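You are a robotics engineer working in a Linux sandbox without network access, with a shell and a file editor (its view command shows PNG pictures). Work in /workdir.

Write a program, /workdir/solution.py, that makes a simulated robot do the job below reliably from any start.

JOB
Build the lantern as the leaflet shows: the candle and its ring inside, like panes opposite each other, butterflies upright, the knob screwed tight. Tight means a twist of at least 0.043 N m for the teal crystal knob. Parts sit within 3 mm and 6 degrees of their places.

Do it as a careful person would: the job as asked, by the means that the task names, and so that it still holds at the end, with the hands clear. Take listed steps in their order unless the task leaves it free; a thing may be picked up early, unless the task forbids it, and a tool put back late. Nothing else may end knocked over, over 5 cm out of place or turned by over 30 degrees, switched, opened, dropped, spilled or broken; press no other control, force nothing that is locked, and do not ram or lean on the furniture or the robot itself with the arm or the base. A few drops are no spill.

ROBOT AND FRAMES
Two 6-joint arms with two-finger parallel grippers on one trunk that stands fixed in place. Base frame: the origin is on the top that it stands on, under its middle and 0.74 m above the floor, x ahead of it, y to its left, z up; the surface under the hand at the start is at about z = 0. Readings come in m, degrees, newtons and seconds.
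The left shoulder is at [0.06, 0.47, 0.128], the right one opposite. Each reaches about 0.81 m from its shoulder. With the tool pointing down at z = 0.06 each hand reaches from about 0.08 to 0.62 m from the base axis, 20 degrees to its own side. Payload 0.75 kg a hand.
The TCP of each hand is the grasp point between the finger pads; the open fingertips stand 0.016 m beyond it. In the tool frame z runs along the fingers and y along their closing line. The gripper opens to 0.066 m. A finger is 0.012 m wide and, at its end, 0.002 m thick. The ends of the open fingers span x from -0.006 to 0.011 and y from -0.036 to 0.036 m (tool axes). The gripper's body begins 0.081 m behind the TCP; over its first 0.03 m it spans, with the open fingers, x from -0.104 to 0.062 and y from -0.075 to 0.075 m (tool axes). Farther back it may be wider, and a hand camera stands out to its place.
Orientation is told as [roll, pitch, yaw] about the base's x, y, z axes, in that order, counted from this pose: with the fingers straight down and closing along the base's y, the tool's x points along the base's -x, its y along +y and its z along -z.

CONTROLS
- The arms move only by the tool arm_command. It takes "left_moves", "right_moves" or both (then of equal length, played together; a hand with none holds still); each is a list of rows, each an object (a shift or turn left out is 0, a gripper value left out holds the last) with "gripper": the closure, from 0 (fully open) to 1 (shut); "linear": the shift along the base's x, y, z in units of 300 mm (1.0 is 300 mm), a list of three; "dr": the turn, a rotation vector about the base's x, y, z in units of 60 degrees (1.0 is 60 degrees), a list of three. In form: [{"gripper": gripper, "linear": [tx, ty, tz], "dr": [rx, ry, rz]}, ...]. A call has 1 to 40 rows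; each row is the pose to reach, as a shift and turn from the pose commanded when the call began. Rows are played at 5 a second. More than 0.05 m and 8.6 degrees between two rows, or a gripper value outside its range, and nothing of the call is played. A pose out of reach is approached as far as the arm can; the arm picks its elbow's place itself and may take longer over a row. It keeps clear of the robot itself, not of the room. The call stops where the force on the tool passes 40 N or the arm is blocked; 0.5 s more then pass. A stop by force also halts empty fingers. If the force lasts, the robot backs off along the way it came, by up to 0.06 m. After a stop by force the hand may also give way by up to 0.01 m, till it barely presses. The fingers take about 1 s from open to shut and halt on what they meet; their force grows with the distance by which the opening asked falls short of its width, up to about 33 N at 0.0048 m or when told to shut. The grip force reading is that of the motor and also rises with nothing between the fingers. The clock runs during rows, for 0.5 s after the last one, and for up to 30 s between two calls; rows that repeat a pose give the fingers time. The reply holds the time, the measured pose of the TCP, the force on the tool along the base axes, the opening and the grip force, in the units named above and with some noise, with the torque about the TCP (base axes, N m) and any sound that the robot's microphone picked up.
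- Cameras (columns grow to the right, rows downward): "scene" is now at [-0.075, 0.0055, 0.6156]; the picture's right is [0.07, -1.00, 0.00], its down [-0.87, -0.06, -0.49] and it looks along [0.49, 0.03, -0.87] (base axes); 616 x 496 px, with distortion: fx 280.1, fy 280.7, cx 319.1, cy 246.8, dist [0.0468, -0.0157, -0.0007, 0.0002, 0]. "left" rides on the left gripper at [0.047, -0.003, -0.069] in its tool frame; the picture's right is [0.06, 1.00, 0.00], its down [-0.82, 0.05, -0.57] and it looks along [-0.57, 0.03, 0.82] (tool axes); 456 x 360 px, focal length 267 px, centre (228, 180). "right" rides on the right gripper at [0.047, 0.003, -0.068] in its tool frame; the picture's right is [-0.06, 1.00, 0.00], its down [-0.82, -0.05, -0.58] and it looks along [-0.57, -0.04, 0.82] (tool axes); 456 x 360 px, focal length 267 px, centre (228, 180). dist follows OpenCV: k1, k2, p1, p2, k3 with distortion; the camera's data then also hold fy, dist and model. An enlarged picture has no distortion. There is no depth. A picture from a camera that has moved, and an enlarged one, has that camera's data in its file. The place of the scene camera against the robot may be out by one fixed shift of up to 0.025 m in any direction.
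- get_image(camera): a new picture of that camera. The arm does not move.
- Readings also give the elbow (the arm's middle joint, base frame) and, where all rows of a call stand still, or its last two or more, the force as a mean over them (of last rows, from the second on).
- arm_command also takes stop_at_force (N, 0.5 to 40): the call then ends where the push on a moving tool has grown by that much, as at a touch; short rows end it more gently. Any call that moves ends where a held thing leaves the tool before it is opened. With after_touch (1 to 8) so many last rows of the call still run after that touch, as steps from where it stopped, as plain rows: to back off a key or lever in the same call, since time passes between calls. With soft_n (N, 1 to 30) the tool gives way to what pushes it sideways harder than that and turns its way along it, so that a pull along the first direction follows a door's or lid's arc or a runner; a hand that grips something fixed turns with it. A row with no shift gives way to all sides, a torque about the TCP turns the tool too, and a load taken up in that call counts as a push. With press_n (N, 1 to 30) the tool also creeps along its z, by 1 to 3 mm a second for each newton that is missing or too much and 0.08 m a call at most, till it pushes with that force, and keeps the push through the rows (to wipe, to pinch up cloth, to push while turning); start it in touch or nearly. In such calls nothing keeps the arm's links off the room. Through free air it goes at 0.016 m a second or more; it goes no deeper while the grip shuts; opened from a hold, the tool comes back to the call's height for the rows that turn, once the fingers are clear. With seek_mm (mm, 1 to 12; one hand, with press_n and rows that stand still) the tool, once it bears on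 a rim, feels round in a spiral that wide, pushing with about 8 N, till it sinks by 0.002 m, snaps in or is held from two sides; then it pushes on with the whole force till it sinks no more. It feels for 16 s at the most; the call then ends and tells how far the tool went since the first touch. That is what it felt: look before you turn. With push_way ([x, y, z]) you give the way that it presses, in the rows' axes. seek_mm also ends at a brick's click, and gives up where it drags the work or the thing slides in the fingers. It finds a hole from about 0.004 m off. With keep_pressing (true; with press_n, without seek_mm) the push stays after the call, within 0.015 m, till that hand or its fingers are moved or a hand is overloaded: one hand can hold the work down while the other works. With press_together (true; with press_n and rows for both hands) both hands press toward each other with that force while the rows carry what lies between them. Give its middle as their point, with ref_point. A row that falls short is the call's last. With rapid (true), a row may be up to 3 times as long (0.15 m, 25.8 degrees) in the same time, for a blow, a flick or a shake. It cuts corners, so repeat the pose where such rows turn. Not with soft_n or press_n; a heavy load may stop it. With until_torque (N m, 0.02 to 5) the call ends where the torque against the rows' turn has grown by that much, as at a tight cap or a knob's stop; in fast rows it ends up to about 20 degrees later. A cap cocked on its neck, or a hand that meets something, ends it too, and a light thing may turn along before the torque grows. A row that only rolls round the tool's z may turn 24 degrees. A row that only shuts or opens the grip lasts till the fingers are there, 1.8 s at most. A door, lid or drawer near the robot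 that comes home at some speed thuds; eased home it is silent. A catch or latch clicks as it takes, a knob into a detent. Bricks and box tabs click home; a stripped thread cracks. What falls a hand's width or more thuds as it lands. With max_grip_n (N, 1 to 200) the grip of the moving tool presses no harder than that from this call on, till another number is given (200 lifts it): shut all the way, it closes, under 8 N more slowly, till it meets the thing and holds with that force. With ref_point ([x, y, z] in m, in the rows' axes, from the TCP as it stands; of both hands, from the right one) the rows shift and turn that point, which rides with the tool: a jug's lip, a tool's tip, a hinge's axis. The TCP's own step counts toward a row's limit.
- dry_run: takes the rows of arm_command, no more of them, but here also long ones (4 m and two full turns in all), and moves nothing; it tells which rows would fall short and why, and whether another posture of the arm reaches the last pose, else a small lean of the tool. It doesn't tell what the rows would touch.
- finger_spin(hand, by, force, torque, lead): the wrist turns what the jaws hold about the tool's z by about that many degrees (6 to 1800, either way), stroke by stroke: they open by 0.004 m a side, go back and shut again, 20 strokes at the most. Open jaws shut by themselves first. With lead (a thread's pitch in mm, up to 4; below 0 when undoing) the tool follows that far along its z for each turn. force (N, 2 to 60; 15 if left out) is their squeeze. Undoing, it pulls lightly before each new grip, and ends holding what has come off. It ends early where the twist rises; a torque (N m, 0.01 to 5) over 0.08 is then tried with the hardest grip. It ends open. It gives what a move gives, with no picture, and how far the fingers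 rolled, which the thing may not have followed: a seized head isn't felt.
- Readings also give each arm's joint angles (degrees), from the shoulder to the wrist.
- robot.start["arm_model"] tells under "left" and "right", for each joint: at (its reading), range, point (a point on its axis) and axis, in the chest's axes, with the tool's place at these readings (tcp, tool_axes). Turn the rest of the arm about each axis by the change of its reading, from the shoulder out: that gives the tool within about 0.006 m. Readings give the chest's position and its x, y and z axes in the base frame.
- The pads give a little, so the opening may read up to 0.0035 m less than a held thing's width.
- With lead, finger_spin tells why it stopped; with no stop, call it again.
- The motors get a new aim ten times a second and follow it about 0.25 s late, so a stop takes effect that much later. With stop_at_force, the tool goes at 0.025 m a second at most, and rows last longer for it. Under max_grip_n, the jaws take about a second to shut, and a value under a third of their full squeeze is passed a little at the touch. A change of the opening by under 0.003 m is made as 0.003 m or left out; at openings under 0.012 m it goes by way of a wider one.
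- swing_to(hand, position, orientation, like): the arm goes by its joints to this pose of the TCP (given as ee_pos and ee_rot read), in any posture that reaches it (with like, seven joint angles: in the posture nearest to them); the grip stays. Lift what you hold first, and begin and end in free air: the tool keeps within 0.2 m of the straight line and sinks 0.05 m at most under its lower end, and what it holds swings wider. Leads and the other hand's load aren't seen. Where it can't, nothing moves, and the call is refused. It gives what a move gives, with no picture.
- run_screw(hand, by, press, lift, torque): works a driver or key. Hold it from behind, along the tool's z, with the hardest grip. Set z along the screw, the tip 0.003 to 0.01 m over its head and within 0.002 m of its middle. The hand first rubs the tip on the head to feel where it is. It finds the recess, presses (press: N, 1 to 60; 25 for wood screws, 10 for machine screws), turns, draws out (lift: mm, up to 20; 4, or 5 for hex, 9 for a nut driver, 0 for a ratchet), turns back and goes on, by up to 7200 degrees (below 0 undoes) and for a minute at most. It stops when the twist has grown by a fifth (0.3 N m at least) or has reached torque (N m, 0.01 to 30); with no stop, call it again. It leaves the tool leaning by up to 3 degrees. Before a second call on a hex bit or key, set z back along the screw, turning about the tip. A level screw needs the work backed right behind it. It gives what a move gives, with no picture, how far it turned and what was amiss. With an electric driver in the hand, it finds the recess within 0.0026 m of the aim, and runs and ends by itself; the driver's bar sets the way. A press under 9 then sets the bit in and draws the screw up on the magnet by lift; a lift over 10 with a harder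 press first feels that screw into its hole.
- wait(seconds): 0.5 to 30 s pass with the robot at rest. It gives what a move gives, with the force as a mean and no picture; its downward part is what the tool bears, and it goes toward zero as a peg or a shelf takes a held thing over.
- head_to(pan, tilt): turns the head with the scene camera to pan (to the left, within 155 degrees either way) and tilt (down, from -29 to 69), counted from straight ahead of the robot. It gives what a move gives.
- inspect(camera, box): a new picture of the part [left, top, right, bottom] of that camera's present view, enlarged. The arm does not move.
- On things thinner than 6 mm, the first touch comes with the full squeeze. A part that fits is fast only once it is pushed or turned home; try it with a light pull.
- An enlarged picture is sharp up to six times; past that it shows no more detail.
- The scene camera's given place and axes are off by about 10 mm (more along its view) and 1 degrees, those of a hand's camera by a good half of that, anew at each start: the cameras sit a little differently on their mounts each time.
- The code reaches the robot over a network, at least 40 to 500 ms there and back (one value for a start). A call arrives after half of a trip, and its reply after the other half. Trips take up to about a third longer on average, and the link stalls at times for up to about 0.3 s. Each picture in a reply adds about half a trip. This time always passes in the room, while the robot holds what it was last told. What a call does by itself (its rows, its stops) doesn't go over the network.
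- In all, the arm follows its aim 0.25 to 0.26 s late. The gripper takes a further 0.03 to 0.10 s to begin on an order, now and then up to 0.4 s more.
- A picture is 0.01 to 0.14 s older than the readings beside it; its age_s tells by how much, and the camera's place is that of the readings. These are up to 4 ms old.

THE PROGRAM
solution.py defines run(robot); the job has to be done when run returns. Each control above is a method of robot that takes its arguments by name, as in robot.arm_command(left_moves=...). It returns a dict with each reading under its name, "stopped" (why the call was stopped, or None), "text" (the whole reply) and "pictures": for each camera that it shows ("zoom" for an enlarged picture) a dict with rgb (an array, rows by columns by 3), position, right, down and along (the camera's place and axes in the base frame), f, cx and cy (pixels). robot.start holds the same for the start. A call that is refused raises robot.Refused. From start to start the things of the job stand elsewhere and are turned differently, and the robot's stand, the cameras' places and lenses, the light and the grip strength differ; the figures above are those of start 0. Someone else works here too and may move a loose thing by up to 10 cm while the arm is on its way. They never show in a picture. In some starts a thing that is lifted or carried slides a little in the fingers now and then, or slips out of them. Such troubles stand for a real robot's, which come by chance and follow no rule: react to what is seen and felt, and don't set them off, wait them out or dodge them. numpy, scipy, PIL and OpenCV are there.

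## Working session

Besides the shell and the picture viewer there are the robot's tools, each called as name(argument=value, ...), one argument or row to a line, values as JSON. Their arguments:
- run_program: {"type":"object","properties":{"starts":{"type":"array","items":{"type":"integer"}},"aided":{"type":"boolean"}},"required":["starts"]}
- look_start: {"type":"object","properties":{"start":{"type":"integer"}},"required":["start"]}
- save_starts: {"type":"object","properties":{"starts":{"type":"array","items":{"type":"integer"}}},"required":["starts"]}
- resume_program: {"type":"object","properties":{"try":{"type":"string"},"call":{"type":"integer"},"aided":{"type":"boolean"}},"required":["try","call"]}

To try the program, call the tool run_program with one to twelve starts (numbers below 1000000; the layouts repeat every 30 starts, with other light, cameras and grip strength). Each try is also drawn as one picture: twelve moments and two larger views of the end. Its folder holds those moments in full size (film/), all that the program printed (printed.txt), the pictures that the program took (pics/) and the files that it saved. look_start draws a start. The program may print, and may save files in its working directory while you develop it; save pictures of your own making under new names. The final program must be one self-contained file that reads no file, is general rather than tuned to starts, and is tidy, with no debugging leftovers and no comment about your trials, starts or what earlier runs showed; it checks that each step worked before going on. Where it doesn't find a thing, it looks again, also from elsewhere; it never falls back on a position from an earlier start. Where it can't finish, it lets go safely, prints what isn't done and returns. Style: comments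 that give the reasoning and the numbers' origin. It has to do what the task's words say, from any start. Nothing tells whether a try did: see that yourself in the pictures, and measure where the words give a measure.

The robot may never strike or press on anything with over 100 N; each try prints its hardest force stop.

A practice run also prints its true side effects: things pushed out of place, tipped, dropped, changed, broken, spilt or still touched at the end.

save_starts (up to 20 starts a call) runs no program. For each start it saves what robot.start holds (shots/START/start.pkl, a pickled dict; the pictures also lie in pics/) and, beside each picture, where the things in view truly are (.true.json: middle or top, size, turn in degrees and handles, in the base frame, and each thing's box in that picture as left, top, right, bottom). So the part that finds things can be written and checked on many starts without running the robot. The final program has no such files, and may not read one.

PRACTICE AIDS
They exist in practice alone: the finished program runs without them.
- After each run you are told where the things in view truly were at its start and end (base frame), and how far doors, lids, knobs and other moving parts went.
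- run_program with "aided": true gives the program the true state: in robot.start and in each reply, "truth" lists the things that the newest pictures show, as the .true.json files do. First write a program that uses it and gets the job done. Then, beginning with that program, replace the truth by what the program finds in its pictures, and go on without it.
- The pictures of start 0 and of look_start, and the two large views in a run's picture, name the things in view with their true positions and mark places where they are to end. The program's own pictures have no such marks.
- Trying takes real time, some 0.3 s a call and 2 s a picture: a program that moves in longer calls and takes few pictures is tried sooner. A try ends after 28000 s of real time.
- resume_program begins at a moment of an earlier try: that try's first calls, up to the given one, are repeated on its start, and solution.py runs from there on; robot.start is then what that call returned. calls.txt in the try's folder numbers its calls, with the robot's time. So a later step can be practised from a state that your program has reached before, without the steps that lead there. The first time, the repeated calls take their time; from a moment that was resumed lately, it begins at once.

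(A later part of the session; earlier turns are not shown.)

```bash
cd /workdir && mkdir -p dev view && cat > dev/mont.py <<'E'
import sys,cv2,numpy as np
def montage(ims,cols,out,labels=None,scale=1):
    h=max(i.shape[0] for i in ims); w=max(i.shape[1] for i in ims)
    rows=(len(ims)+cols-1)//cols
    M=np.zeros((rows*h,cols*w,3),np.uint8)
    for k,i in enumerate(ims):
        r,c=divmod(k,cols); M[r*h:r*h+i.shape[0],c*w:c*w+i.shape[1]]=i
        if labels: cv2.putText(M,str(labels[k]),(c*w+4,r*h+18),0,0.6,(0,255,255),2)
    if scale!=1: M=cv2.resize(M,None,fx=scale,fy=scale,interpolation=cv2.INTER_AREA if scale<1 else cv2.INTER_CUBIC)
    cv2.imwrite(out,M)
if __name__=='__main__':
    out=sys.argv[1]; cols=int(sys.argv[2]); sc=float(sys.argv[3]); fs=sys.argv[4:]
    montage([cv2.imread(f) for f in fs],cols,out,['/'.join(f.replace('/pics','').split('/')[-2:])[-22:-4] for f in fs],sc)
E
python3 dev/mont.py view/m1.png 3 1 shots/{2,3,4,5,6,7,8,9,10}/pics/000_scene.png; python3 dev/mont.py view/m2.png 3 1 shots/{11,12,13,15,18,22,28,29,30}/pics/000_scene.png; sed -n '/== 30 /,/== 32 /p' /tmp/tab.txt
```

```text
== 30 cam [0.0797 0.7192 0.3855] 682.2 (496, 616, 3) radial None L 266.8 (360, 456, 3) None sh [0.06, 0.47, 0.0] [0.06, -0.47, 0.0] [0.0, -0.0001, 0.128]
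     butterfly pane [0.299, -0.19, 0.066] [0.078, 0.003, 0.104] -90.0 2
     butterfly pane [0.347, -0.19, 0.066] [0.078, 0.003, 0.104] -90.0 2
     cream votive candle [0.205, 0.137, 0.045] [0.038, 0.038, 0.073] -117.0 0
     green project board [0.323, -0.035, 0.004] [0.64, 0.32, 0.008] -90.0 0
     lantern base [0.418, -0.017, 0.021] [0.114, 0.114, 0.026] 2.0 0
     lantern roof [0.365, 0.233, 0.033] [0.114, 0.114, 0.05] -126.0 0
     leaflet [0.594, -0.025, 0.133] [0.42, 0.193, 0.265] -90.0 0
     pane rack [0.373, -0.19, 0.02] [0.1, 0.19, 0.024] -90.0 0
     post rack [0.373, 0.09, 0.019] [0.05, 0.19, 0.022] -90.0 0
     teal crystal knob [0.338, -0.324, 0.022] [0.027, 0.027, 0.034] -18.0 90
     teal pane [0.395, -0.19, 0.066] [0.078, 0.003, 0.104] -90.0 2
     teal pane [0.443, -0.19, 0.066] [0.078, 0.003, 0.104] -90.0 2
== 31 cam [-0.0791 -0.3925  0.8567] 579.5 (496, 616, 3) radial None L 266.8 (360, 456, 3) None sh [0.06, 0.47, 0.0] [0.06, -0.47, 0.0] [0.0001, 0.0, 0.1278]
     butterfly pane [0.199, -0.19, 0.066] [0.078, 0.003, 0.104] -90.0 2
     butterfly pane [0.247, -0.19, 0.066] [0.078, 0.003, 0.104] -90.0 2
     cream votive candle [0.096, 0.1, 0.045] [0.038, 0.038, 0.073] -79.0 0
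     gold candle ring [0.102, -0.108, 0.014] [0.048, 0.048, 0.012] 4.0 0
     green project board [0.223, -0.035, 0.004] [0.64, 0.32, 0.008] -90.0 0
     lantern base [0.247, -0.047, 0.021] [0.114, 0.114, 0.026] -43.0 0
     lantern roof [0.247, 0.281, 0.033] [0.114, 0.114, 0.05] -23.0 0
     leaflet [0.49, -0.035, 0.133] [0.42, 0.193, 0.265] -90.0 0
     post rack [0.273, 0.09, 0.019] [0.05, 0.19, 0.022] -90.0 0
     teal crystal knob [0.223, -0.278, 0.022] [0.027, 0.027, 0.034] -45.0 90
     teal pane [0.295, -0.19, 0.066] [0.078, 0.003, 0.104] -90.0 2
     teal pane [0.343, -0.19, 0.066] [0.078, 0.003, 0.104] -90.0 2
== 32 cam [-0.2152  0.0954  1.2477] 682.2 (496, 616, 3) radial None L 266.8 (360, 456, 3) None sh [0.06, 0.47, 0.0] [0.06, -0.47, 0.0] [-0.0001, -0.0002, 0.1279]
```

View /workdir/view/m1.png

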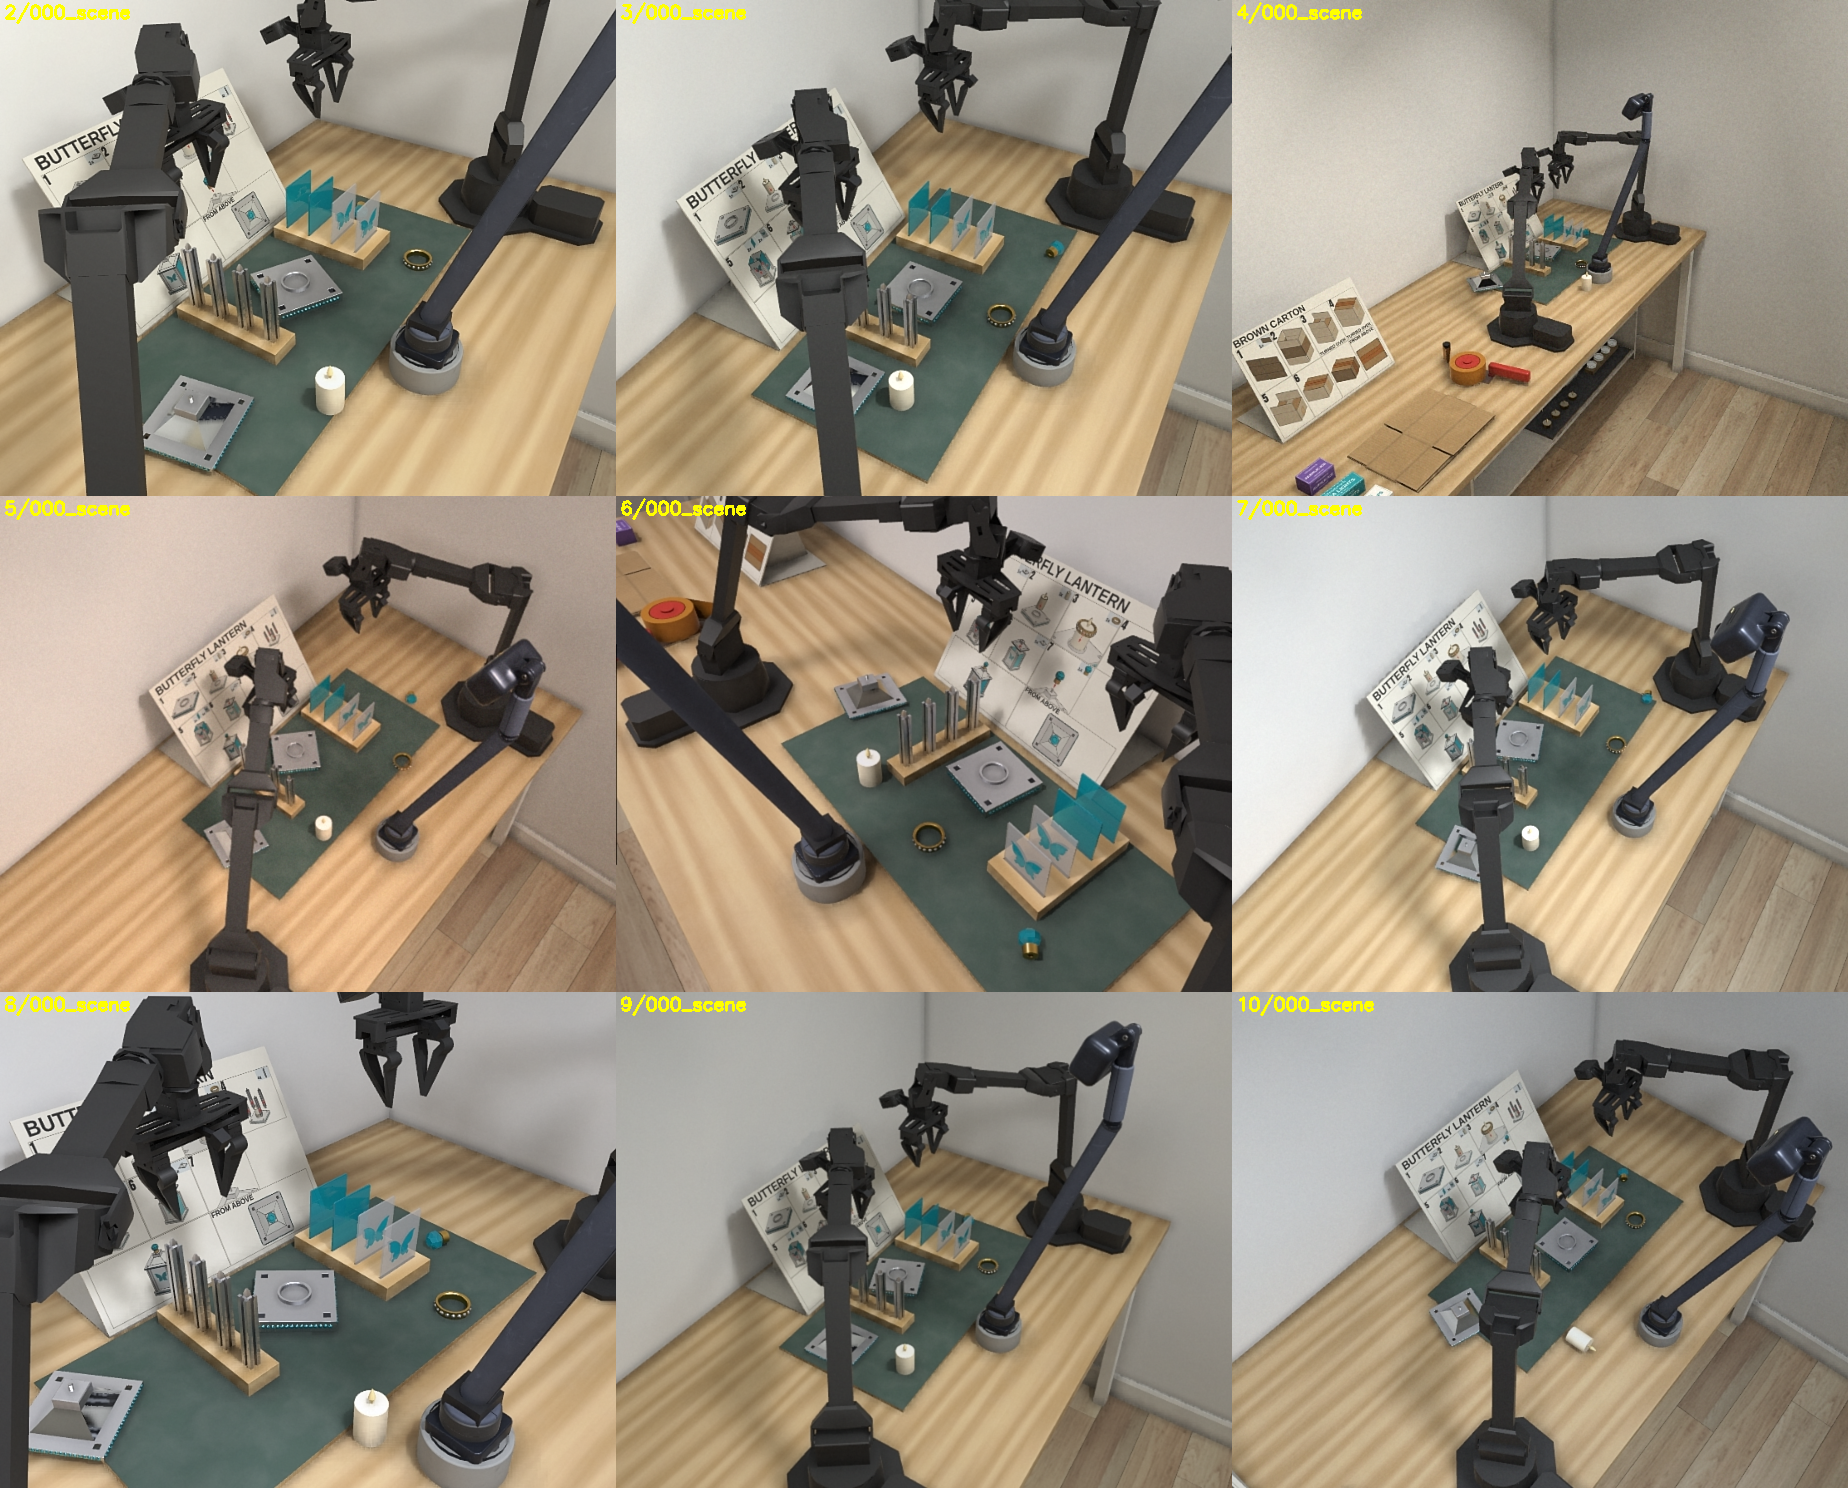

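View /workdir/view/m2.png

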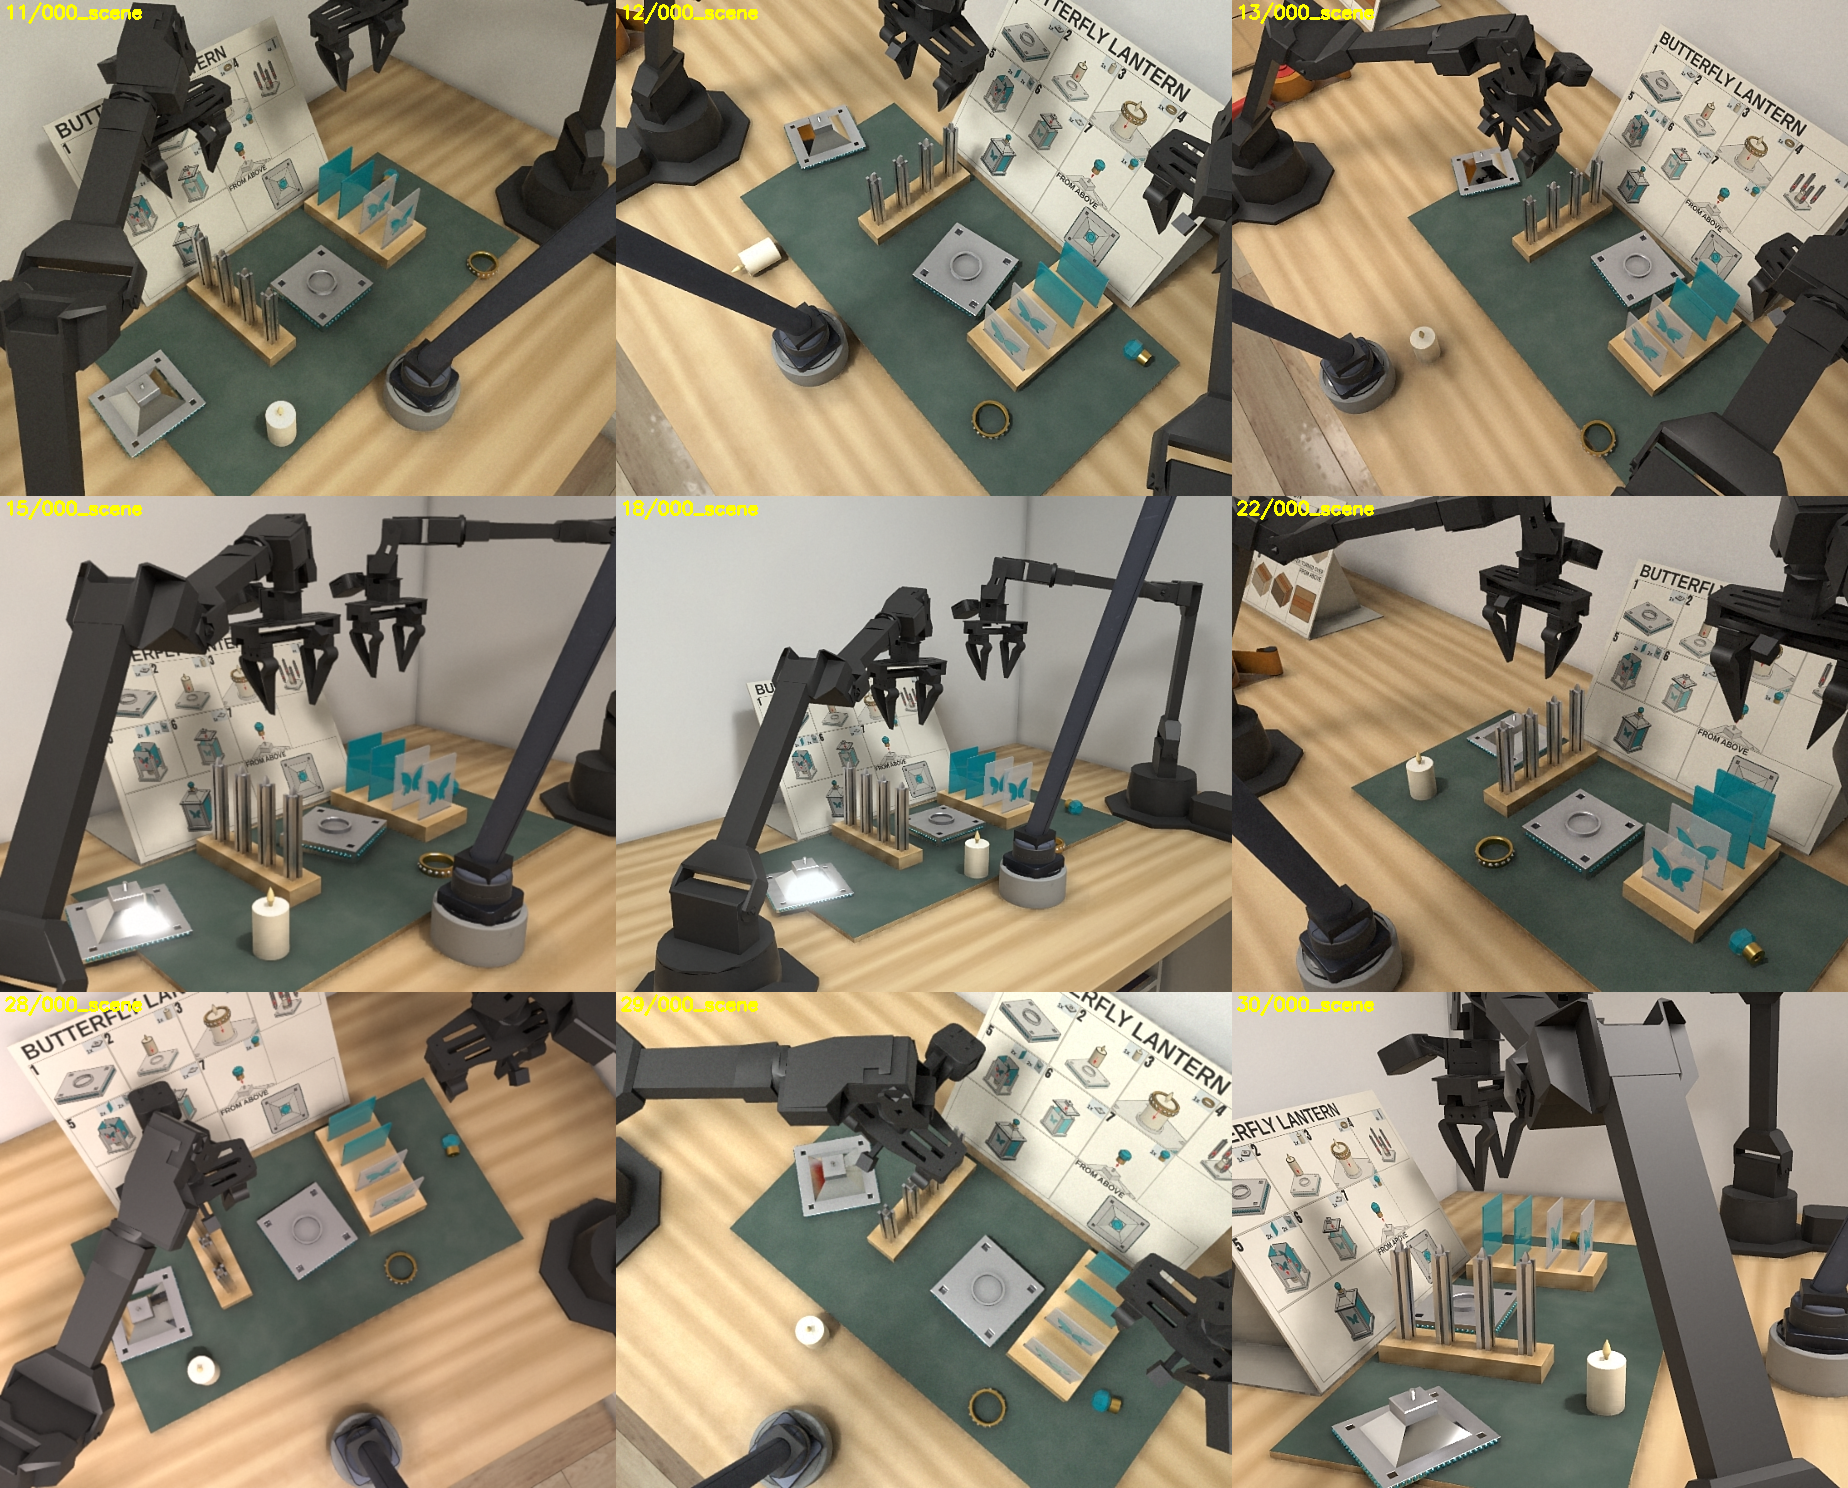

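```bash
cd /workdir && cat > solution.py <<'E'
import numpy as np
def run(robot):
    s=robot.start
    print([a for a in dir(robot) if not a.startswith('_')])
    print(s.get('truth'))
    try:
        r=robot.head_to(pan=0,tilt=60); print(r['text'])
    except Exception as e: print('head',repr(e))
    n=8
    r=robot.arm_command(left_moves=[{'linear':[-0.1/0.3*(i+1)/n,0.25/0.3*(i+1)/n,0.03/.3*(i+1)/n]} for i in range(n)],right_moves=[{'linear':[-0.1/0.3*(i+1)/n,-0.0/0.3*(i+1)/n,0.1/.3*(i+1)/n]} for i in range(n)])
    print(r['text']); print(r.keys(), r['pictures'].keys())
    print(r.get('truth'))
    for b in ([370,60,620,260],[370,180,620,380],[240,170,390,290],[280,270,420,390],[380,250,560,440],[480,420,550,476],[160,245,230,302],[225,325,300,385]):
        b=[min(b[0],615),b[1],min(b[2],616),b[3]]
        r=robot.inspect(camera='scene',box=b)
        print(r['text']); print({k:(v if k!='rgb' else v.shape) for k,v in r['pictures']['zoom'].items()})
    print(r.keys())
    r=robot.get_image(camera='left'); print(r['text'],r.keys())
E
```

```text
(no output)
```

run_program(
  starts=[22],
  aided=true,
)

```text
start 22: the program ran to its end; ended at 4 s after 11 calls; force stops 0; side effects: none; picture: runs/004_start22/film.png
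truly, at the start (base frame, m): lantern base middle [0.323, -0.035, 0.021], turned -90.0 degrees; cream votive candle middle [0.231, 0.196, 0.045], turned -7.0 degrees; gold candle ring middle [0.217, 0.022, 0.014], turned 137.0 degrees; lantern post middle [0.301, 0.09, 0.082], turned -90.0 degrees; butterfly pane middle [0.299, -0.19, 0.066], turned -90.0 degrees; lantern post middle [0.349, 0.09, 0.082], turned -90.0 degrees; teal pane middle [0.395, -0.19, 0.066], turned -90.0 degrees; lantern post middle [0.397, 0.09, 0.082], turned -90.0 degrees; butterfly pane middle [0.347, -0.19, 0.066], turned -90.0 degrees; lantern post middle [0.445, 0.09, 0.082], turned -90.0 degrees; teal pane middle [0.443, -0.19, 0.066], turned -90.0 degrees; lantern roof middle [0.42, 0.203, 0.033], turned -90.0 degrees; teal crystal knob middle [0.306, -0.286, 0.022], turned -107.0 degrees; post rack middle [0.373, 0.09, 0.019], turned -90.0 degrees; green project board middle [0.323, -0.035, 0.004], turned -90.0 degrees; pane rack middle [0.373, -0.19, 0.02], turned -90.0 degrees
truly, at the end (base frame, m): lantern base middle [0.323, -0.035, 0.021], turned -90.0 degrees; cream votive candle middle [0.231, 0.196, 0.045], turned -7.0 degrees; gold candle ring middle [0.217, 0.022, 0.014], turned 137.0 degrees; lantern post middle [0.301, 0.09, 0.082], turned -90.0 degrees; butterfly pane middle [0.299, -0.19, 0.066], turned -90.0 degrees; lantern post middle [0.349, 0.09, 0.082], turned -90.0 degrees; teal pane middle [0.395, -0.19, 0.066], turned -90.0 degrees; lantern post middle [0.397, 0.09, 0.082], turned -90.0 degrees; butterfly pane middle [0.347, -0.19, 0.066], turned -90.0 degrees; lantern post middle [0.445, 0.09, 0.082], turned -90.0 degrees; teal pane middle [0.443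, -0.19, 0.066], turned -90.0 degrees; lantern roof middle [0.42, 0.203, 0.033], turned -90.0 degrees; teal crystal knob middle [0.306, -0.286, 0.022], turned -107.0 degrees; post rack middle [0.373, 0.09, 0.019], turned -90.0 degrees; pane rack middle [0.373, -0.19, 0.02], turned -90.0 degrees; green project board middle [0.323, -0.035, 0.004], turned -90.0 degrees
-0.7064,  0.    ]), 'down': array([-0.3839, -0.3846, -0.8395]), 'along': array([ 0.593 ,  0.5942, -0.5434]), 'f': 1595.7, 'cx': -126.4, 'cy': 467.3, 'age_s': 0.109, 'rgb': (500, 616, 3)}
2.51 times; it has an f, cx and cy of its own
{'position': array([-0.1699, -0.4649,  0.5787]), 'right': array([ 0.7078, -0.7064,  0.    ]), 'down': array([-0.3839, -0.3846, -0.8395]), 'along': array([ 0.593 ,  0.5942, -0.5434]), 'f': 1591.2, 'cx': -125.3, 'cy': 167.1, 'age_s': 0.115, 'rgb': (500, 616, 3)}
4.11 times; it has an f, cx and cy of its own
{'position': array([-0.1699, -0.4649,  0.5787]), 'right': array([ 0.7078, -0.7064,  0.    ]), 'down': array([-0.3839, -0.3846, -0.8395]), 'along': array([ 0.593 ,  0.5942, -0.5434]), 'f': 2602.8, 'cx': 324.7, 'cy': 318.9, 'age_s': 0.107, 'rgb': (500, 616, 3)}
4.19 times; it has an f, cx and cy of its own
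{'position': array([-0.1699, -0.4649,  0.5787]), 'right': array([ 0.7078, -0.7064,  0.    ]), 'down': array([-0.3839, -0.3846, -0.8395]), 'along': array([ 0.593 ,  0.5942, -0.5434]), 'f': 2652.2, 'cx': 178.6, 'cy': -96.8, 'age_s': 0.1, 'rgb': (500, 616, 3)}
2.65 times; it has an f, cx and cy of its own
{'position': array([-0.1699, -0.4649,  0.5787]), 'right': array([ 0.7078, -0.7064,  0.    ]), 'down': array([-0.3839, -0.3846, -0.8395]), 'along': array([ 0.593 ,  0.5942, -0.5434]), 'f': 1679.0, 'cx': -89.8, 'cy': -8.7, 'age_s': 0.092, 'rgb': (500, 616, 3)}
8.88 times; it has an f, cx and cy of its own
{'position': array([-0.1699, -0.4649,  0.5787]), 'right': array([ 0.7078, -0.7064,  0.    ]), 'down': array([-0.3839, -0.3846, -0.8395]), 'along': array([ 0.593 ,  0.5942, -0.5434]), 'f': 5624.9, 'cx': -1417.3, 'cy': -1518.8, 'age_s': 0.085, 'rgb': (500, 616, 3)}
8.80 times; it has an f, cx and cy of its own
{'position': array([-0.1699, -0.4649,  0.5787]), 'right': array([ 0.7078, -0.7064,  0.    ]), 'down': array([-0.3839, -0.3846, -0.8395]), 'along': array([ 0.593 ,  0.5942, -0.5434]), 'f': 5574.7, 'cx': 1397.8, 'cy': 15.9, 'age_s': 0.101, 'rgb': (500, 616, 3)}
8.22 times; it has an f, cx and cy of its own
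{'position': array([-0.1699, -0.4649,  0.5787]), 'right': array([ 0.7078, -0.7064,  0.    ]), 'down': array([-0.3839, -0.3846, -0.8395]), 'along': array([ 0.593 ,  0.5942, -0.5434]), 'f': 5208.5, 'cx': 772.5, 'cy': -636.1, 'age_s': 0.084, 'rgb': (500, 616, 3)}
dict_keys(['stopped', 'text', '8.22 times; it has an f, cx and cy of its own', 'truth', 'pictures'])
taken dict_keys(['stopped', 'text', 'taken', 'truth', 'pictures'])
```

```bash
cd /workdir && ls runs/004_start22 runs/004_start22/*/; cut -c1-900 runs/004_start22/printed.txt | head -40; cat runs/004_start22/calls.txt | cut -c1-200;  python3 dev/mont.py view/m1.png 3 1 runs/004_start22/pics/*zoom.png
```

```text
runs/004_start22:
calls.txt
film
film.png
pics
printed.txt
solution.py

runs/004_start22/film/:
00_0s.png
01_0s.png
02_0s.png
03_0s.png
04_0s.png
05_0s.png
06_4s.png
07_4s.png
08_4s.png
09_4s.png
10_4s.png
11_4s.png

runs/004_start22/pics/:
000_left.json
000_left.png
000_right.json
000_right.png
000_scene.json
000_scene.png
002_zoom.json
002_zoom.png
003_zoom.json
003_zoom.png
004_zoom.json
004_zoom.png
005_zoom.json
005_zoom.png
006_zoom.json
006_zoom.png
007_zoom.json
007_zoom.png
008_zoom.json
008_zoom.png
009_zoom.json
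009_zoom.png
010_left.json
010_left.png
['Refused', 'start']
[{'name': 'lantern base', 'centre': [0.323, -0.035, 0.021], 'size': [0.114, 0.114, 0.026], 'yaw': -90.0, 'tilt': 0, 'foot_top_z': [0.008, 0.034]}, {'name': 'cream votive candle', 'centre': [0.231, 0.196, 0.045], 'size': [0.038, 0.038, 0.073], 'yaw': -7.0, 'tilt': 0, 'foot_top_z': [0.008, 0.081]}, {'name': 'gold candle ring', 'centre': [0.217, 0.022, 0.014], 'size': [0.048, 0.048, 0.012], 'yaw': 137.0, 'tilt': 0, 'foot_top_z': [0.008, 0.02]}, {'name': 'lantern post', 'centre': [0.301, 0.09, 0.082], 'size': [0.016, 0.016, 0.129], 'yaw': -90.0, 'tilt': 0, 'foot_top_z': [0.017, 0.146]}, {'name': 'butterfly pane', 'centre': [0.299, -0.19, 0.066], 'size': [0.078, 0.003, 0.104], 'yaw': -90.0, 'tilt': 2, 'foot_top_z': [0.014, 0.118]}, {'name': 'lantern post', 'centre': [0.349, 0.09, 0.082], 'size': [0.016, 0.016, 0.129], 'yaw': -90.0, 'tilt': 0, 'foot_top_z': [0.017, 0.146]}, {'name': 'teal pane
head Refused('no such method')
time_s: 2.3
left_ee_pos: [0.2464, 0.3246, 0.2579]
left_ee_rot: [0.3, 0.3, -0.1]
left_contact_force: [7.7, -5.7, 5.5]
left_moment: [-0.2, -0.35, 0.04]
left_opening: 0.066
left_finger_force: 0.0
left_joint angles: [38.0, -22.6, 0.0, 106.9, 0.0, 96.2, 37.8]
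left_elbow: [0.012, 0.5071, 0.4281]
right_ee_pos: [0.2312, -0.2567, 0.3812]
right_ee_rot: [-1.3, 1.1, 0.1]
right_contact_force: [0.8, -0.2, -7.5]
right_moment: [0.22, -0.21, 0.04]
right_opening: 0.066
right_finger_force: 0.1
right_joint angles: [51.2, -7.9, 0.0, 68.4, 0.1, 121.1, 51.1]
right_elbow: [0.0709, -0.456, 0.4331]
left joints allow a turn about the tool's z of: [210.0, -130.0]
right joints allow a turn about the tool's z of: [120.0, -220.0]
chest position: [0.0, 0.0001, 0.1282]
chest axes: [[1.0, 0.0, 0.0], [0.0, 1.0, 0.0], [0.0, 0.0, 1.0]]
dict_keys(['stopped', 'text', 'time_s', 'left_ee_pos', 'left_ee_rot', 'left_contact_force', 'left_moment', 'left_opening', 'left_finger_force', 'left_joint angles', 'left_elbow', 'right_ee_pos', 'right_ee_rot', 'right_contact_force', 'right_moment', 'right_opening', 'right_finger_force', 'right_joint angles', 'right_elbow', "left joints allow a turn about the tool's z of", "right joints allow a turn about the tool's z of", 'chest position', 'chest axes', 'truth', 'pictures']) dict_keys([])
[{'name': 'lantern base', 'centre': [0.323, -0.035, 0.021], 'size': [0.114, 0.114, 0.026], 'yaw': -90.0, 'tilt': 0, 'foot_top_z': [0.008, 0.034]}, {'name': 'cream votive candle', 'centre': [0.231, 0.196, 0.045], 'size': [0.038, 0.038, 0.073], 'yaw': -7.0, 'tilt': 0, 'foot_top_z': [0.008, 0.081]}, {'name': 'gold candle ring', 'centre': [0.217, 0.022, 0.014], 'size': [0.048, 0.048, 0.012], 'yaw': 137.0, 'tilt': 0, 'foot_top_z': [0.008, 0.02]}, {'name': 'lantern post', 'centre': [0.301, 0.09, 0.082], 'size': [0.016, 0.016, 0.129], 'yaw': -90.0, 'tilt': 0, 'foot_top_z': [0.017, 0.146]}, {'name': 'butterfly pane', 'centre': [0.299, -0.19, 0.066], 'size': [0.078, 0.003, 0.104], 'yaw': -90.0, 'tilt': 2, 'foot_top_z': [0.014, 0.118]}, {'name': 'lantern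 post', 'centre': [0.349, 0.09, 0.082], 'size': [0.016, 0.016, 0.129], 'yaw': -90.0, 'tilt': 0, 'foot_top_z': [0.017, 0.146]}, {'name': 'teal pane
2.52 times; it has an f, cx and cy of its own
{'position': array([-0.1699, -0.4649,  0.5787]), 'right': array([ 0.7078, -0.7064,  0.    ]), 'down': array([-0.3839, -0.3846, -0.8395]), 'along': array([ 0.593 ,  0.5942, -0.5434]), 'f': 1595.7, 'cx': -126.4, 'cy': 467.3, 'age_s': 0.109, 'rgb': (500, 616, 3)}
2.51 times; it has an f, cx and cy of its own
{'position': array([-0.1699, -0.4649,  0.5787]), 'right': array([ 0.7078, -0.7064,  0.    ]), 'down': array([-0.3839, -0.3846, -0.8395]), 'along': array([ 0.593 ,  0.5942, -0.5434]), 'f': 1591.2, 'cx': -125.3, 'cy': 167.1, 'age_s': 0.115, 'rgb': (500, 616, 3)}
4.11 times; it has an f, cx and cy of its own
{'position': array([-0.1699, -0.4649,  0.5787]), 'right': array([ 0.7078, -0.7064,  0.    ]), 'down': array([-0.3839, -0.3846, -0.8395]), 'along': array([ 0.593 ,  0.5942, -0.5434]), 'f': 2602.8, 'cx': 324.7, 'cy': 318.9, 'age_s': 0.107, 'rgb': (500, 616, 3)}
4.19 times; it has an f, cx and cy of its own
{'position': array([-0.1699, -0.4649,  0.5787]), 'right': array([ 0.7078, -0.7064,  0.    ]), 'down': array([-0.3839, -0.3846, -0.8395]), 'along': array([ 0.593 ,  0.5942, -0.5434]), 'f': 2652.2, 'cx': 178.6, 'cy': -96.8, 'age_s': 0.1, 'rgb': (500, 616, 3)}
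2.65 times; it has an f, cx and cy of its own
{'position': array([-0.1699, -0.4649,  0.5787]), 'right': array([ 0.7078, -0.7064,  0.    ]), 'down': array([-0.3839, -0.3846, -0.8395]), 'along': array([ 0.593 ,  0.5942, -0.5434]), 'f': 1679.0, 'cx': -89.8, 'cy': -8.7, 'age_s': 0.092, 'rgb': (500, 616, 3)}
8.88 times; it has an f, cx and cy of its own
{'position': array([-0.1699, -0.4649,  0.5787]), 'right': array([ 0.7078, -0.7064,  0.    ]), 'down': array([-0.3839, -0.3846, -0.8395]), 'along': array([ 0.593 ,  0.5942, -0.5434]), 'f': 5624.9, 'cx': -1417.3, 'cy': -1518.8, 'age_s': 0.085, 'rgb': (500, 616, 3)}
8.80 times; it has an f, cx and cy of its own
{'position': array([-0.1699, -0.4649,  0.5787]), 'right': array([ 0.7078, -0.7064,  0.    ]), 'down': array([-0.3839, -0.3846, -0.8395]), 'along': array([ 0.593 ,  0.5942, -0.5434]), 'f': 5574.7, 'cx': 1397.8, 'cy': 15.9, 'age_s': 0.101, 'rgb': (500, 616, 3)}
1 2.3 s arm_command
2 2.4 s inspect
3 2.5 s inspect
4 2.7 s inspect
5 2.9 s inspect
6 3.0 s inspect
7 3.2 s inspect
8 3.3 s inspect
9 3.5 s inspect
10 3.6 s get_image
```

View /workdir/view/m1.png

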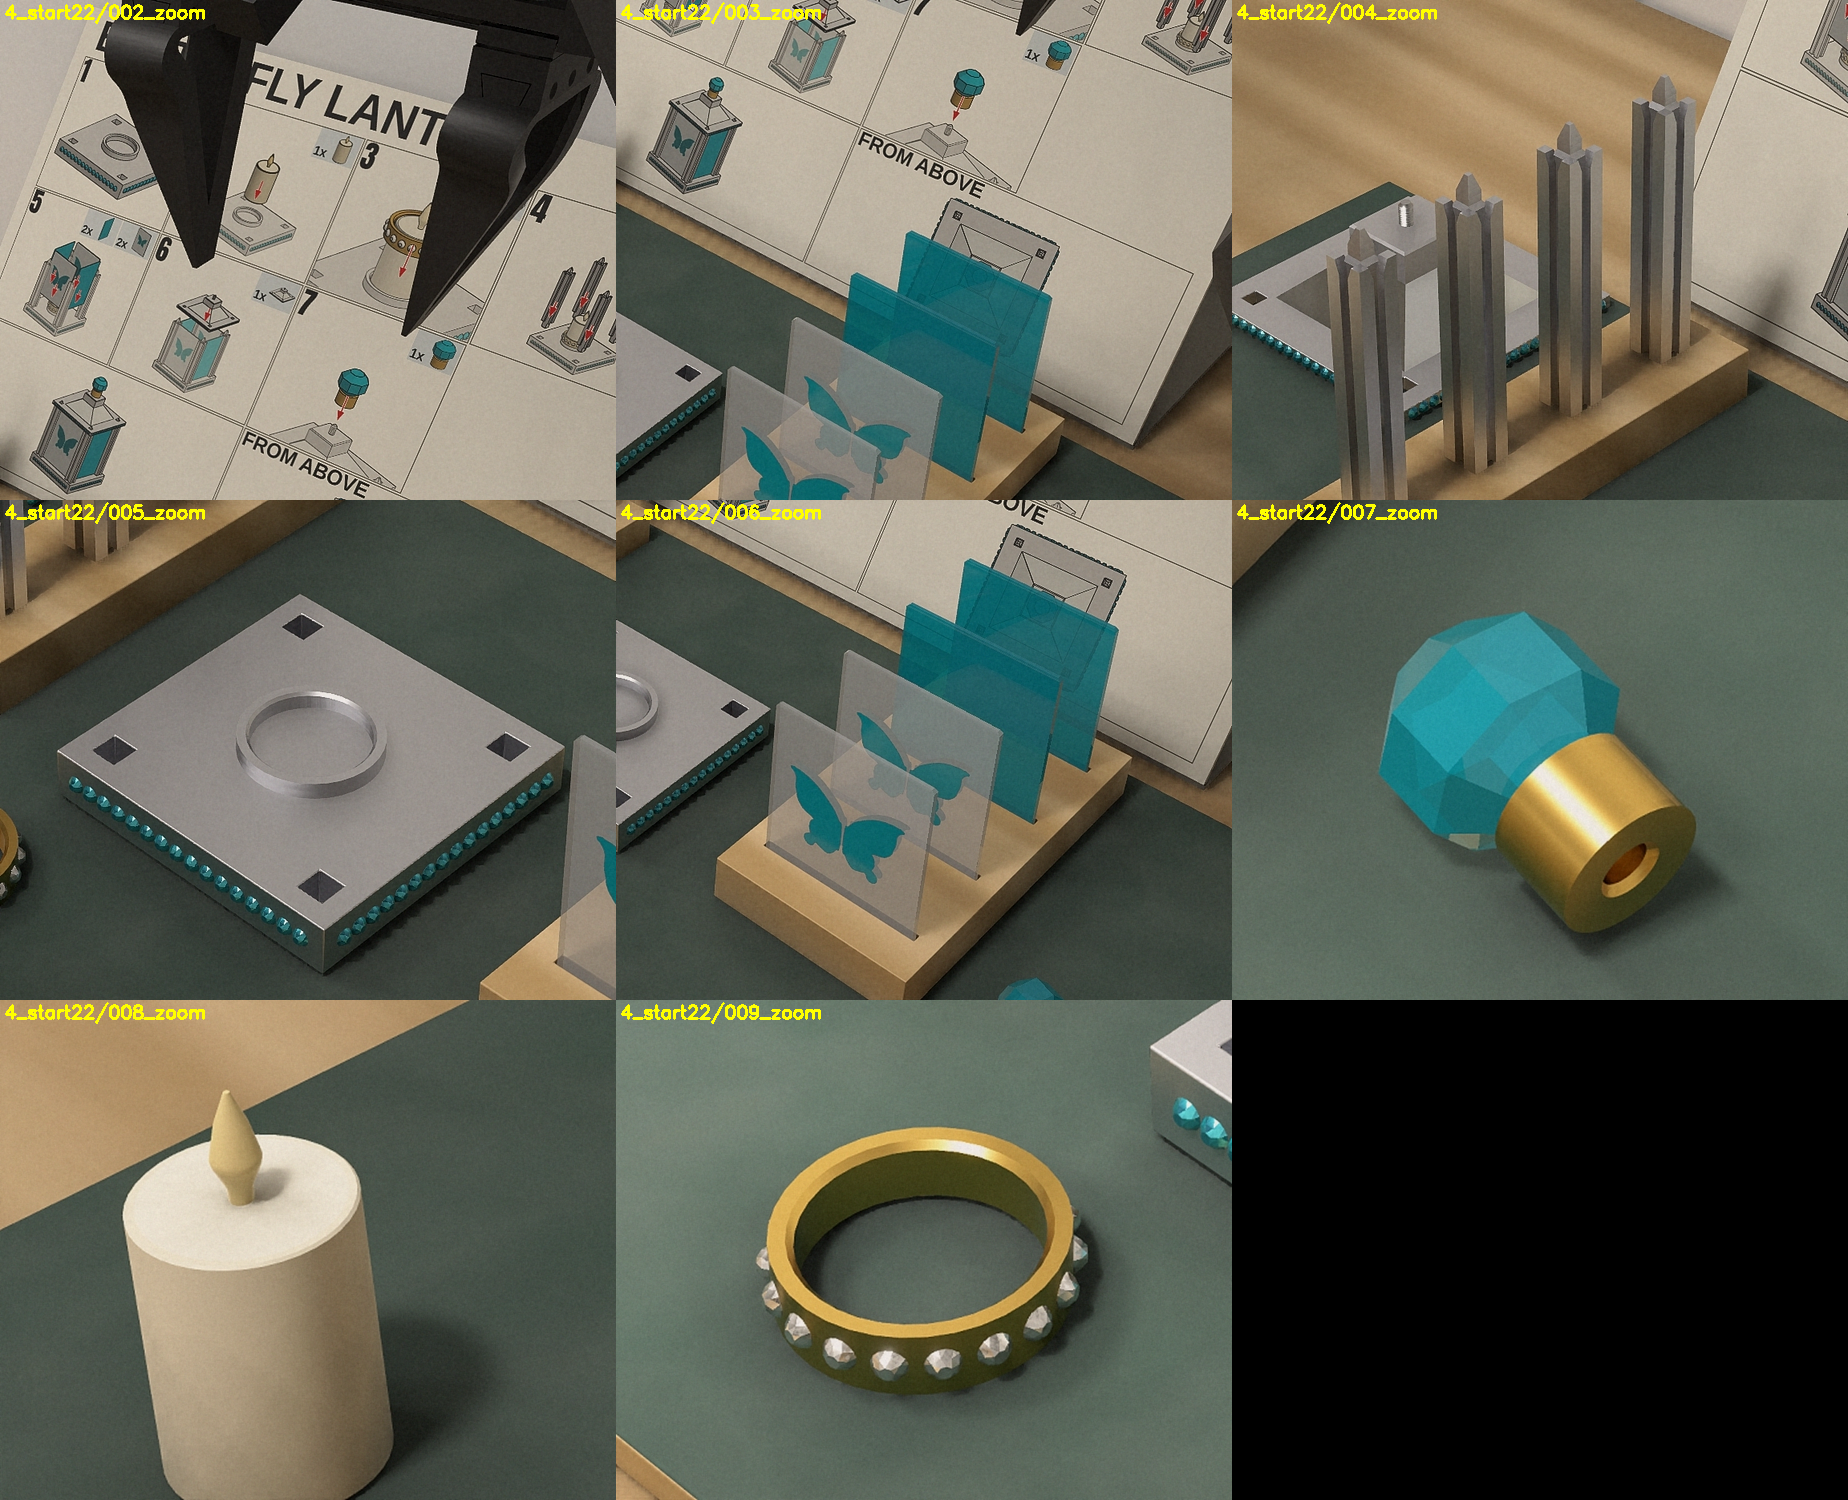

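```bash
cd /workdir && cat > solution.py <<'E'
import numpy as np, pickle, os, time
def run(robot):
    s=robot.start
    print(os.getcwd(), os.cpu_count())
    log=[]
    cmd=np.zeros(3)
    def mv(d,n=1,hold=0,**k):
        nonlocal cmd
        d=np.array(d,float)
        rows=[{'linear':list(d/0.3*(i+1)/n)} for i in range(n)]
        rows+=[rows[-1]]*hold
        r=robot.arm_command(left_moves=rows,**k)
        cmd=cmd+d
        show(r)
    def show(r):
        log.append((cmd.copy(),{k:v for k,v in r.items() if k!='pictures'}))
        print(r['time_s'],np.round(cmd*1000,1),np.round((np.array(r['left_ee_pos'])-s['left_ee_pos']-cmd)*1000,1),r['left_ee_rot'],r['left_contact_force'],r['left_moment'],r['left_joint angles'])
    t=time.time()
    show(robot.wait(seconds=1))
    mv([0,0,0])
    mv([-0.05,-0.05,0],5)
    show(robot.wait(seconds=1)); show(robot.wait(seconds=3))
    mv([0,0,0]);mv([0,0,0])
    for ax in range(3):
        for sg in (1,-1):
            for i in range(10):
                d=np.zeros(3); d[ax]=sg*0.0015
                mv(d)
    print(time.time()-t)
    pickle.dump((log,{k:v for k,v in s.items() if k!='pictures'}),open('log.pkl','wb'))
    r=robot.dry_run(left_moves=[{'linear':[2,0,0]}]); print(r)
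    r=robot.dry_run(left_moves=[{'linear':[0.1,0,0]}]); print(r)
E
```

```text
(no output)
```

run_program(
  starts=[1],
)

```text
start 1: the program ran to its end; ended at 66 s after 69 calls; force stops 0; side effects: none; picture: runs/005_start1/film.png
truly, at the start (base frame, m): lantern base middle [0.247, -0.047, 0.021], turned -43.0 degrees; cream votive candle middle [0.096, 0.1, 0.045], turned -79.0 degrees; gold candle ring middle [0.102, -0.108, 0.014], turned 4.0 degrees; lantern post middle [0.201, 0.09, 0.082], turned -90.0 degrees; butterfly pane middle [0.199, -0.19, 0.066], turned -90.0 degrees; lantern post middle [0.249, 0.09, 0.082], turned -90.0 degrees; teal pane middle [0.295, -0.19, 0.066], turned -90.0 degrees; lantern post middle [0.297, 0.09, 0.082], turned -90.0 degrees; butterfly pane middle [0.247, -0.19, 0.066], turned -90.0 degrees; lantern post middle [0.345, 0.09, 0.082], turned -90.0 degrees; teal pane middle [0.343, -0.19, 0.066], turned -90.0 degrees; lantern roof middle [0.247, 0.281, 0.033], turned -23.0 degrees; teal crystal knob middle [0.223, -0.278, 0.022], turned -45.0 degrees; leaflet middle [0.49, -0.035, 0.133], turned -90.0 degrees; post rack middle [0.273, 0.09, 0.019], turned -90.0 degrees; green project board middle [0.223, -0.035, 0.004], turned -90.0 degrees
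truly, at the end (base frame, m): lantern base middle [0.247, -0.047, 0.021], turned -43.0 degrees; cream votive candle middle [0.096, 0.1, 0.045], turned -79.0 degrees; gold candle ring middle [0.102, -0.108, 0.014], turned 4.0 degrees; lantern post middle [0.201, 0.09, 0.082], turned -90.0 degrees; butterfly pane middle [0.199, -0.19, 0.066], turned -90.0 degrees; lantern post middle [0.249, 0.09, 0.082], turned -90.0 degrees; teal pane middle [0.295, -0.19, 0.066], turned -90.0 degrees; lantern post middle [0.297, 0.09, 0.082], turned -90.0 degrees; butterfly pane middle [0.247, -0.19, 0.066], turned -90.0 degrees; lantern post middle [0.345, 0.09, 0.082], turned -90.0 degrees; teal pane middle [0.343, -0.19, 0.066], turned -90.0 degrees; lantern roof middle [0.247, 0.281, 0.033], turned -23.0 degrees; teal crystal knob middle [0.223, -0.278, 0.022], turned -45.0 degrees; post rack middle [0.273, 0.09, 0.019], turned -90.0 degrees; green project board middle [0.223, -0.035, 0.004], turned -90.0 degrees; leaflet middle [0.49, -0.035, 0.133], turned -90.0 degrees
0.1, 0.0] [-2.9, 5.7, -1.8] [-0.38, -0.2, -0.02] [62.9, 46.6, 0.0, 14.6, -0.1, 119.2, 62.9]
56.4 [-50. -50.  15.] [-4.2  6.6 -2.6] [0.4, 0.1, 0.0] [0.6, -0.4, 1.4] [-0.13, -0.09, -0.03] [62.9, 46.6, 0.0, 14.7, -0.1, 119.2, 62.9]
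57.3 [-50.  -50.   13.5] [-4.2  6.5 -1.1] [0.4, 0.1, 0.0] [-2.4, 4.6, -1.2] [-0.33, -0.21, 0.0] [62.9, 46.6, 0.0, 14.6, -0.1, 119.2, 62.9]
58.1 [-50. -50.  12.] [-3.5  5.1 -9.9] [1.4, 0.6, 0.0] [5.5, -10.0, 3.7] [0.4, 0.13, 0.03] [62.9, 46.6, 0.0, 16.9, -0.1, 118.1, 62.9]
59.1 [-50.  -50.   10.5] [ -3.1   4.3 -17.4] [2.2, 0.9, 0.0] [10.2, -20.9, 6.5] [0.39, 0.18, 0.04] [62.9, 46.2, 0.0, 19.6, -0.1, 116.6, 62.9]
60.0 [-50. -50.   9.] [ -3.    4.  -17.2] [2.1, 0.9, 0.0] [12.7, -22.6, 7.1] [0.41, 0.15, -0.03] [62.9, 45.9, 0.0, 20.5, -0.1, 116.0, 62.9]
60.9 [-50.  -50.    7.5] [ -3.4   4.6 -16.3] [2.1, 0.9, 0.0] [13.3, -25.7, 9.1] [0.4, 0.17, -0.03] [63.0, 44.8, 0.0, 22.7, -0.1, 114.9, 62.8]
61.8 [-50. -50.   6.] [ -3.8   5.4 -15.9] [2.1, 0.9, 0.0] [14.3, -27.9, 9.9] [0.39, 0.13, -0.03] [63.0, 43.6, 0.0, 25.1, -0.1, 113.6, 62.8]
62.6 [-50.  -50.    4.5] [ -3.7   5.1 -13.1] [1.9, 0.8, 0.0] [7.1, -12.2, 3.8] [0.24, 0.07, -0.02] [63.0, 43.6, 0.0, 25.0, -0.1, 113.5, 62.8]
63.5 [-50. -50.   3.] [ -3.4   4.8 -15.8] [2.1, 0.9, 0.0] [16.0, -28.4, 11.8] [0.37, 0.15, -0.01] [63.0, 43.2, 0.0, 26.5, -0.1, 112.6, 62.8]
64.4 [-50.  -50.    1.5] [ -3.7   4.9 -16.2] [2.2, 0.9, 0.0] [16.2, -29.7, 11.5] [0.42, 0.14, 0.0] [63.0, 42.9, 0.0, 27.5, -0.1, 112.0, 62.9]
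65.4 [-50. -50.   0.] [ -3.6   5.2 -16.1] [2.1, 0.9, 0.0] [-1.2, 3.1, -6.3] [-0.09, -0.13, -0.01] [63.0, 42.3, 0.0, 28.8, -0.1, 111.2, 62.9]
33.24170184135437
{'stopped': None, 'text': 'left hand would fall short: row 1 (row 1: the arm is stretched; short by 0.582 m and 0.0 degrees; no clear posture reaches the last pose from here)', 'left hand would fall short': 'row 1 (row 1: the arm is stretched; short by 0.582 m and 0.0 degrees; no clear posture reaches the last pose from here)', 'pictures': {}}
{'stopped': None, 'text': 'left hand would fall short: row 1 (row 1: the arm is stretched; short by 0.011 m and 0.0 degrees; no clear posture reaches the last pose from here; it does with the tool turned by [-30.0, 0.0, 0.0] degrees about the base axes)', 'left hand would fall short': 'row 1 (row 1: the arm is stretched; short by 0.011 m and 0.0 degrees; no clear posture reaches the last pose from here; it does with the tool turned by [-30.0, 0.0, 0.0] degrees about the base axes)', 'pictures': {}}
```

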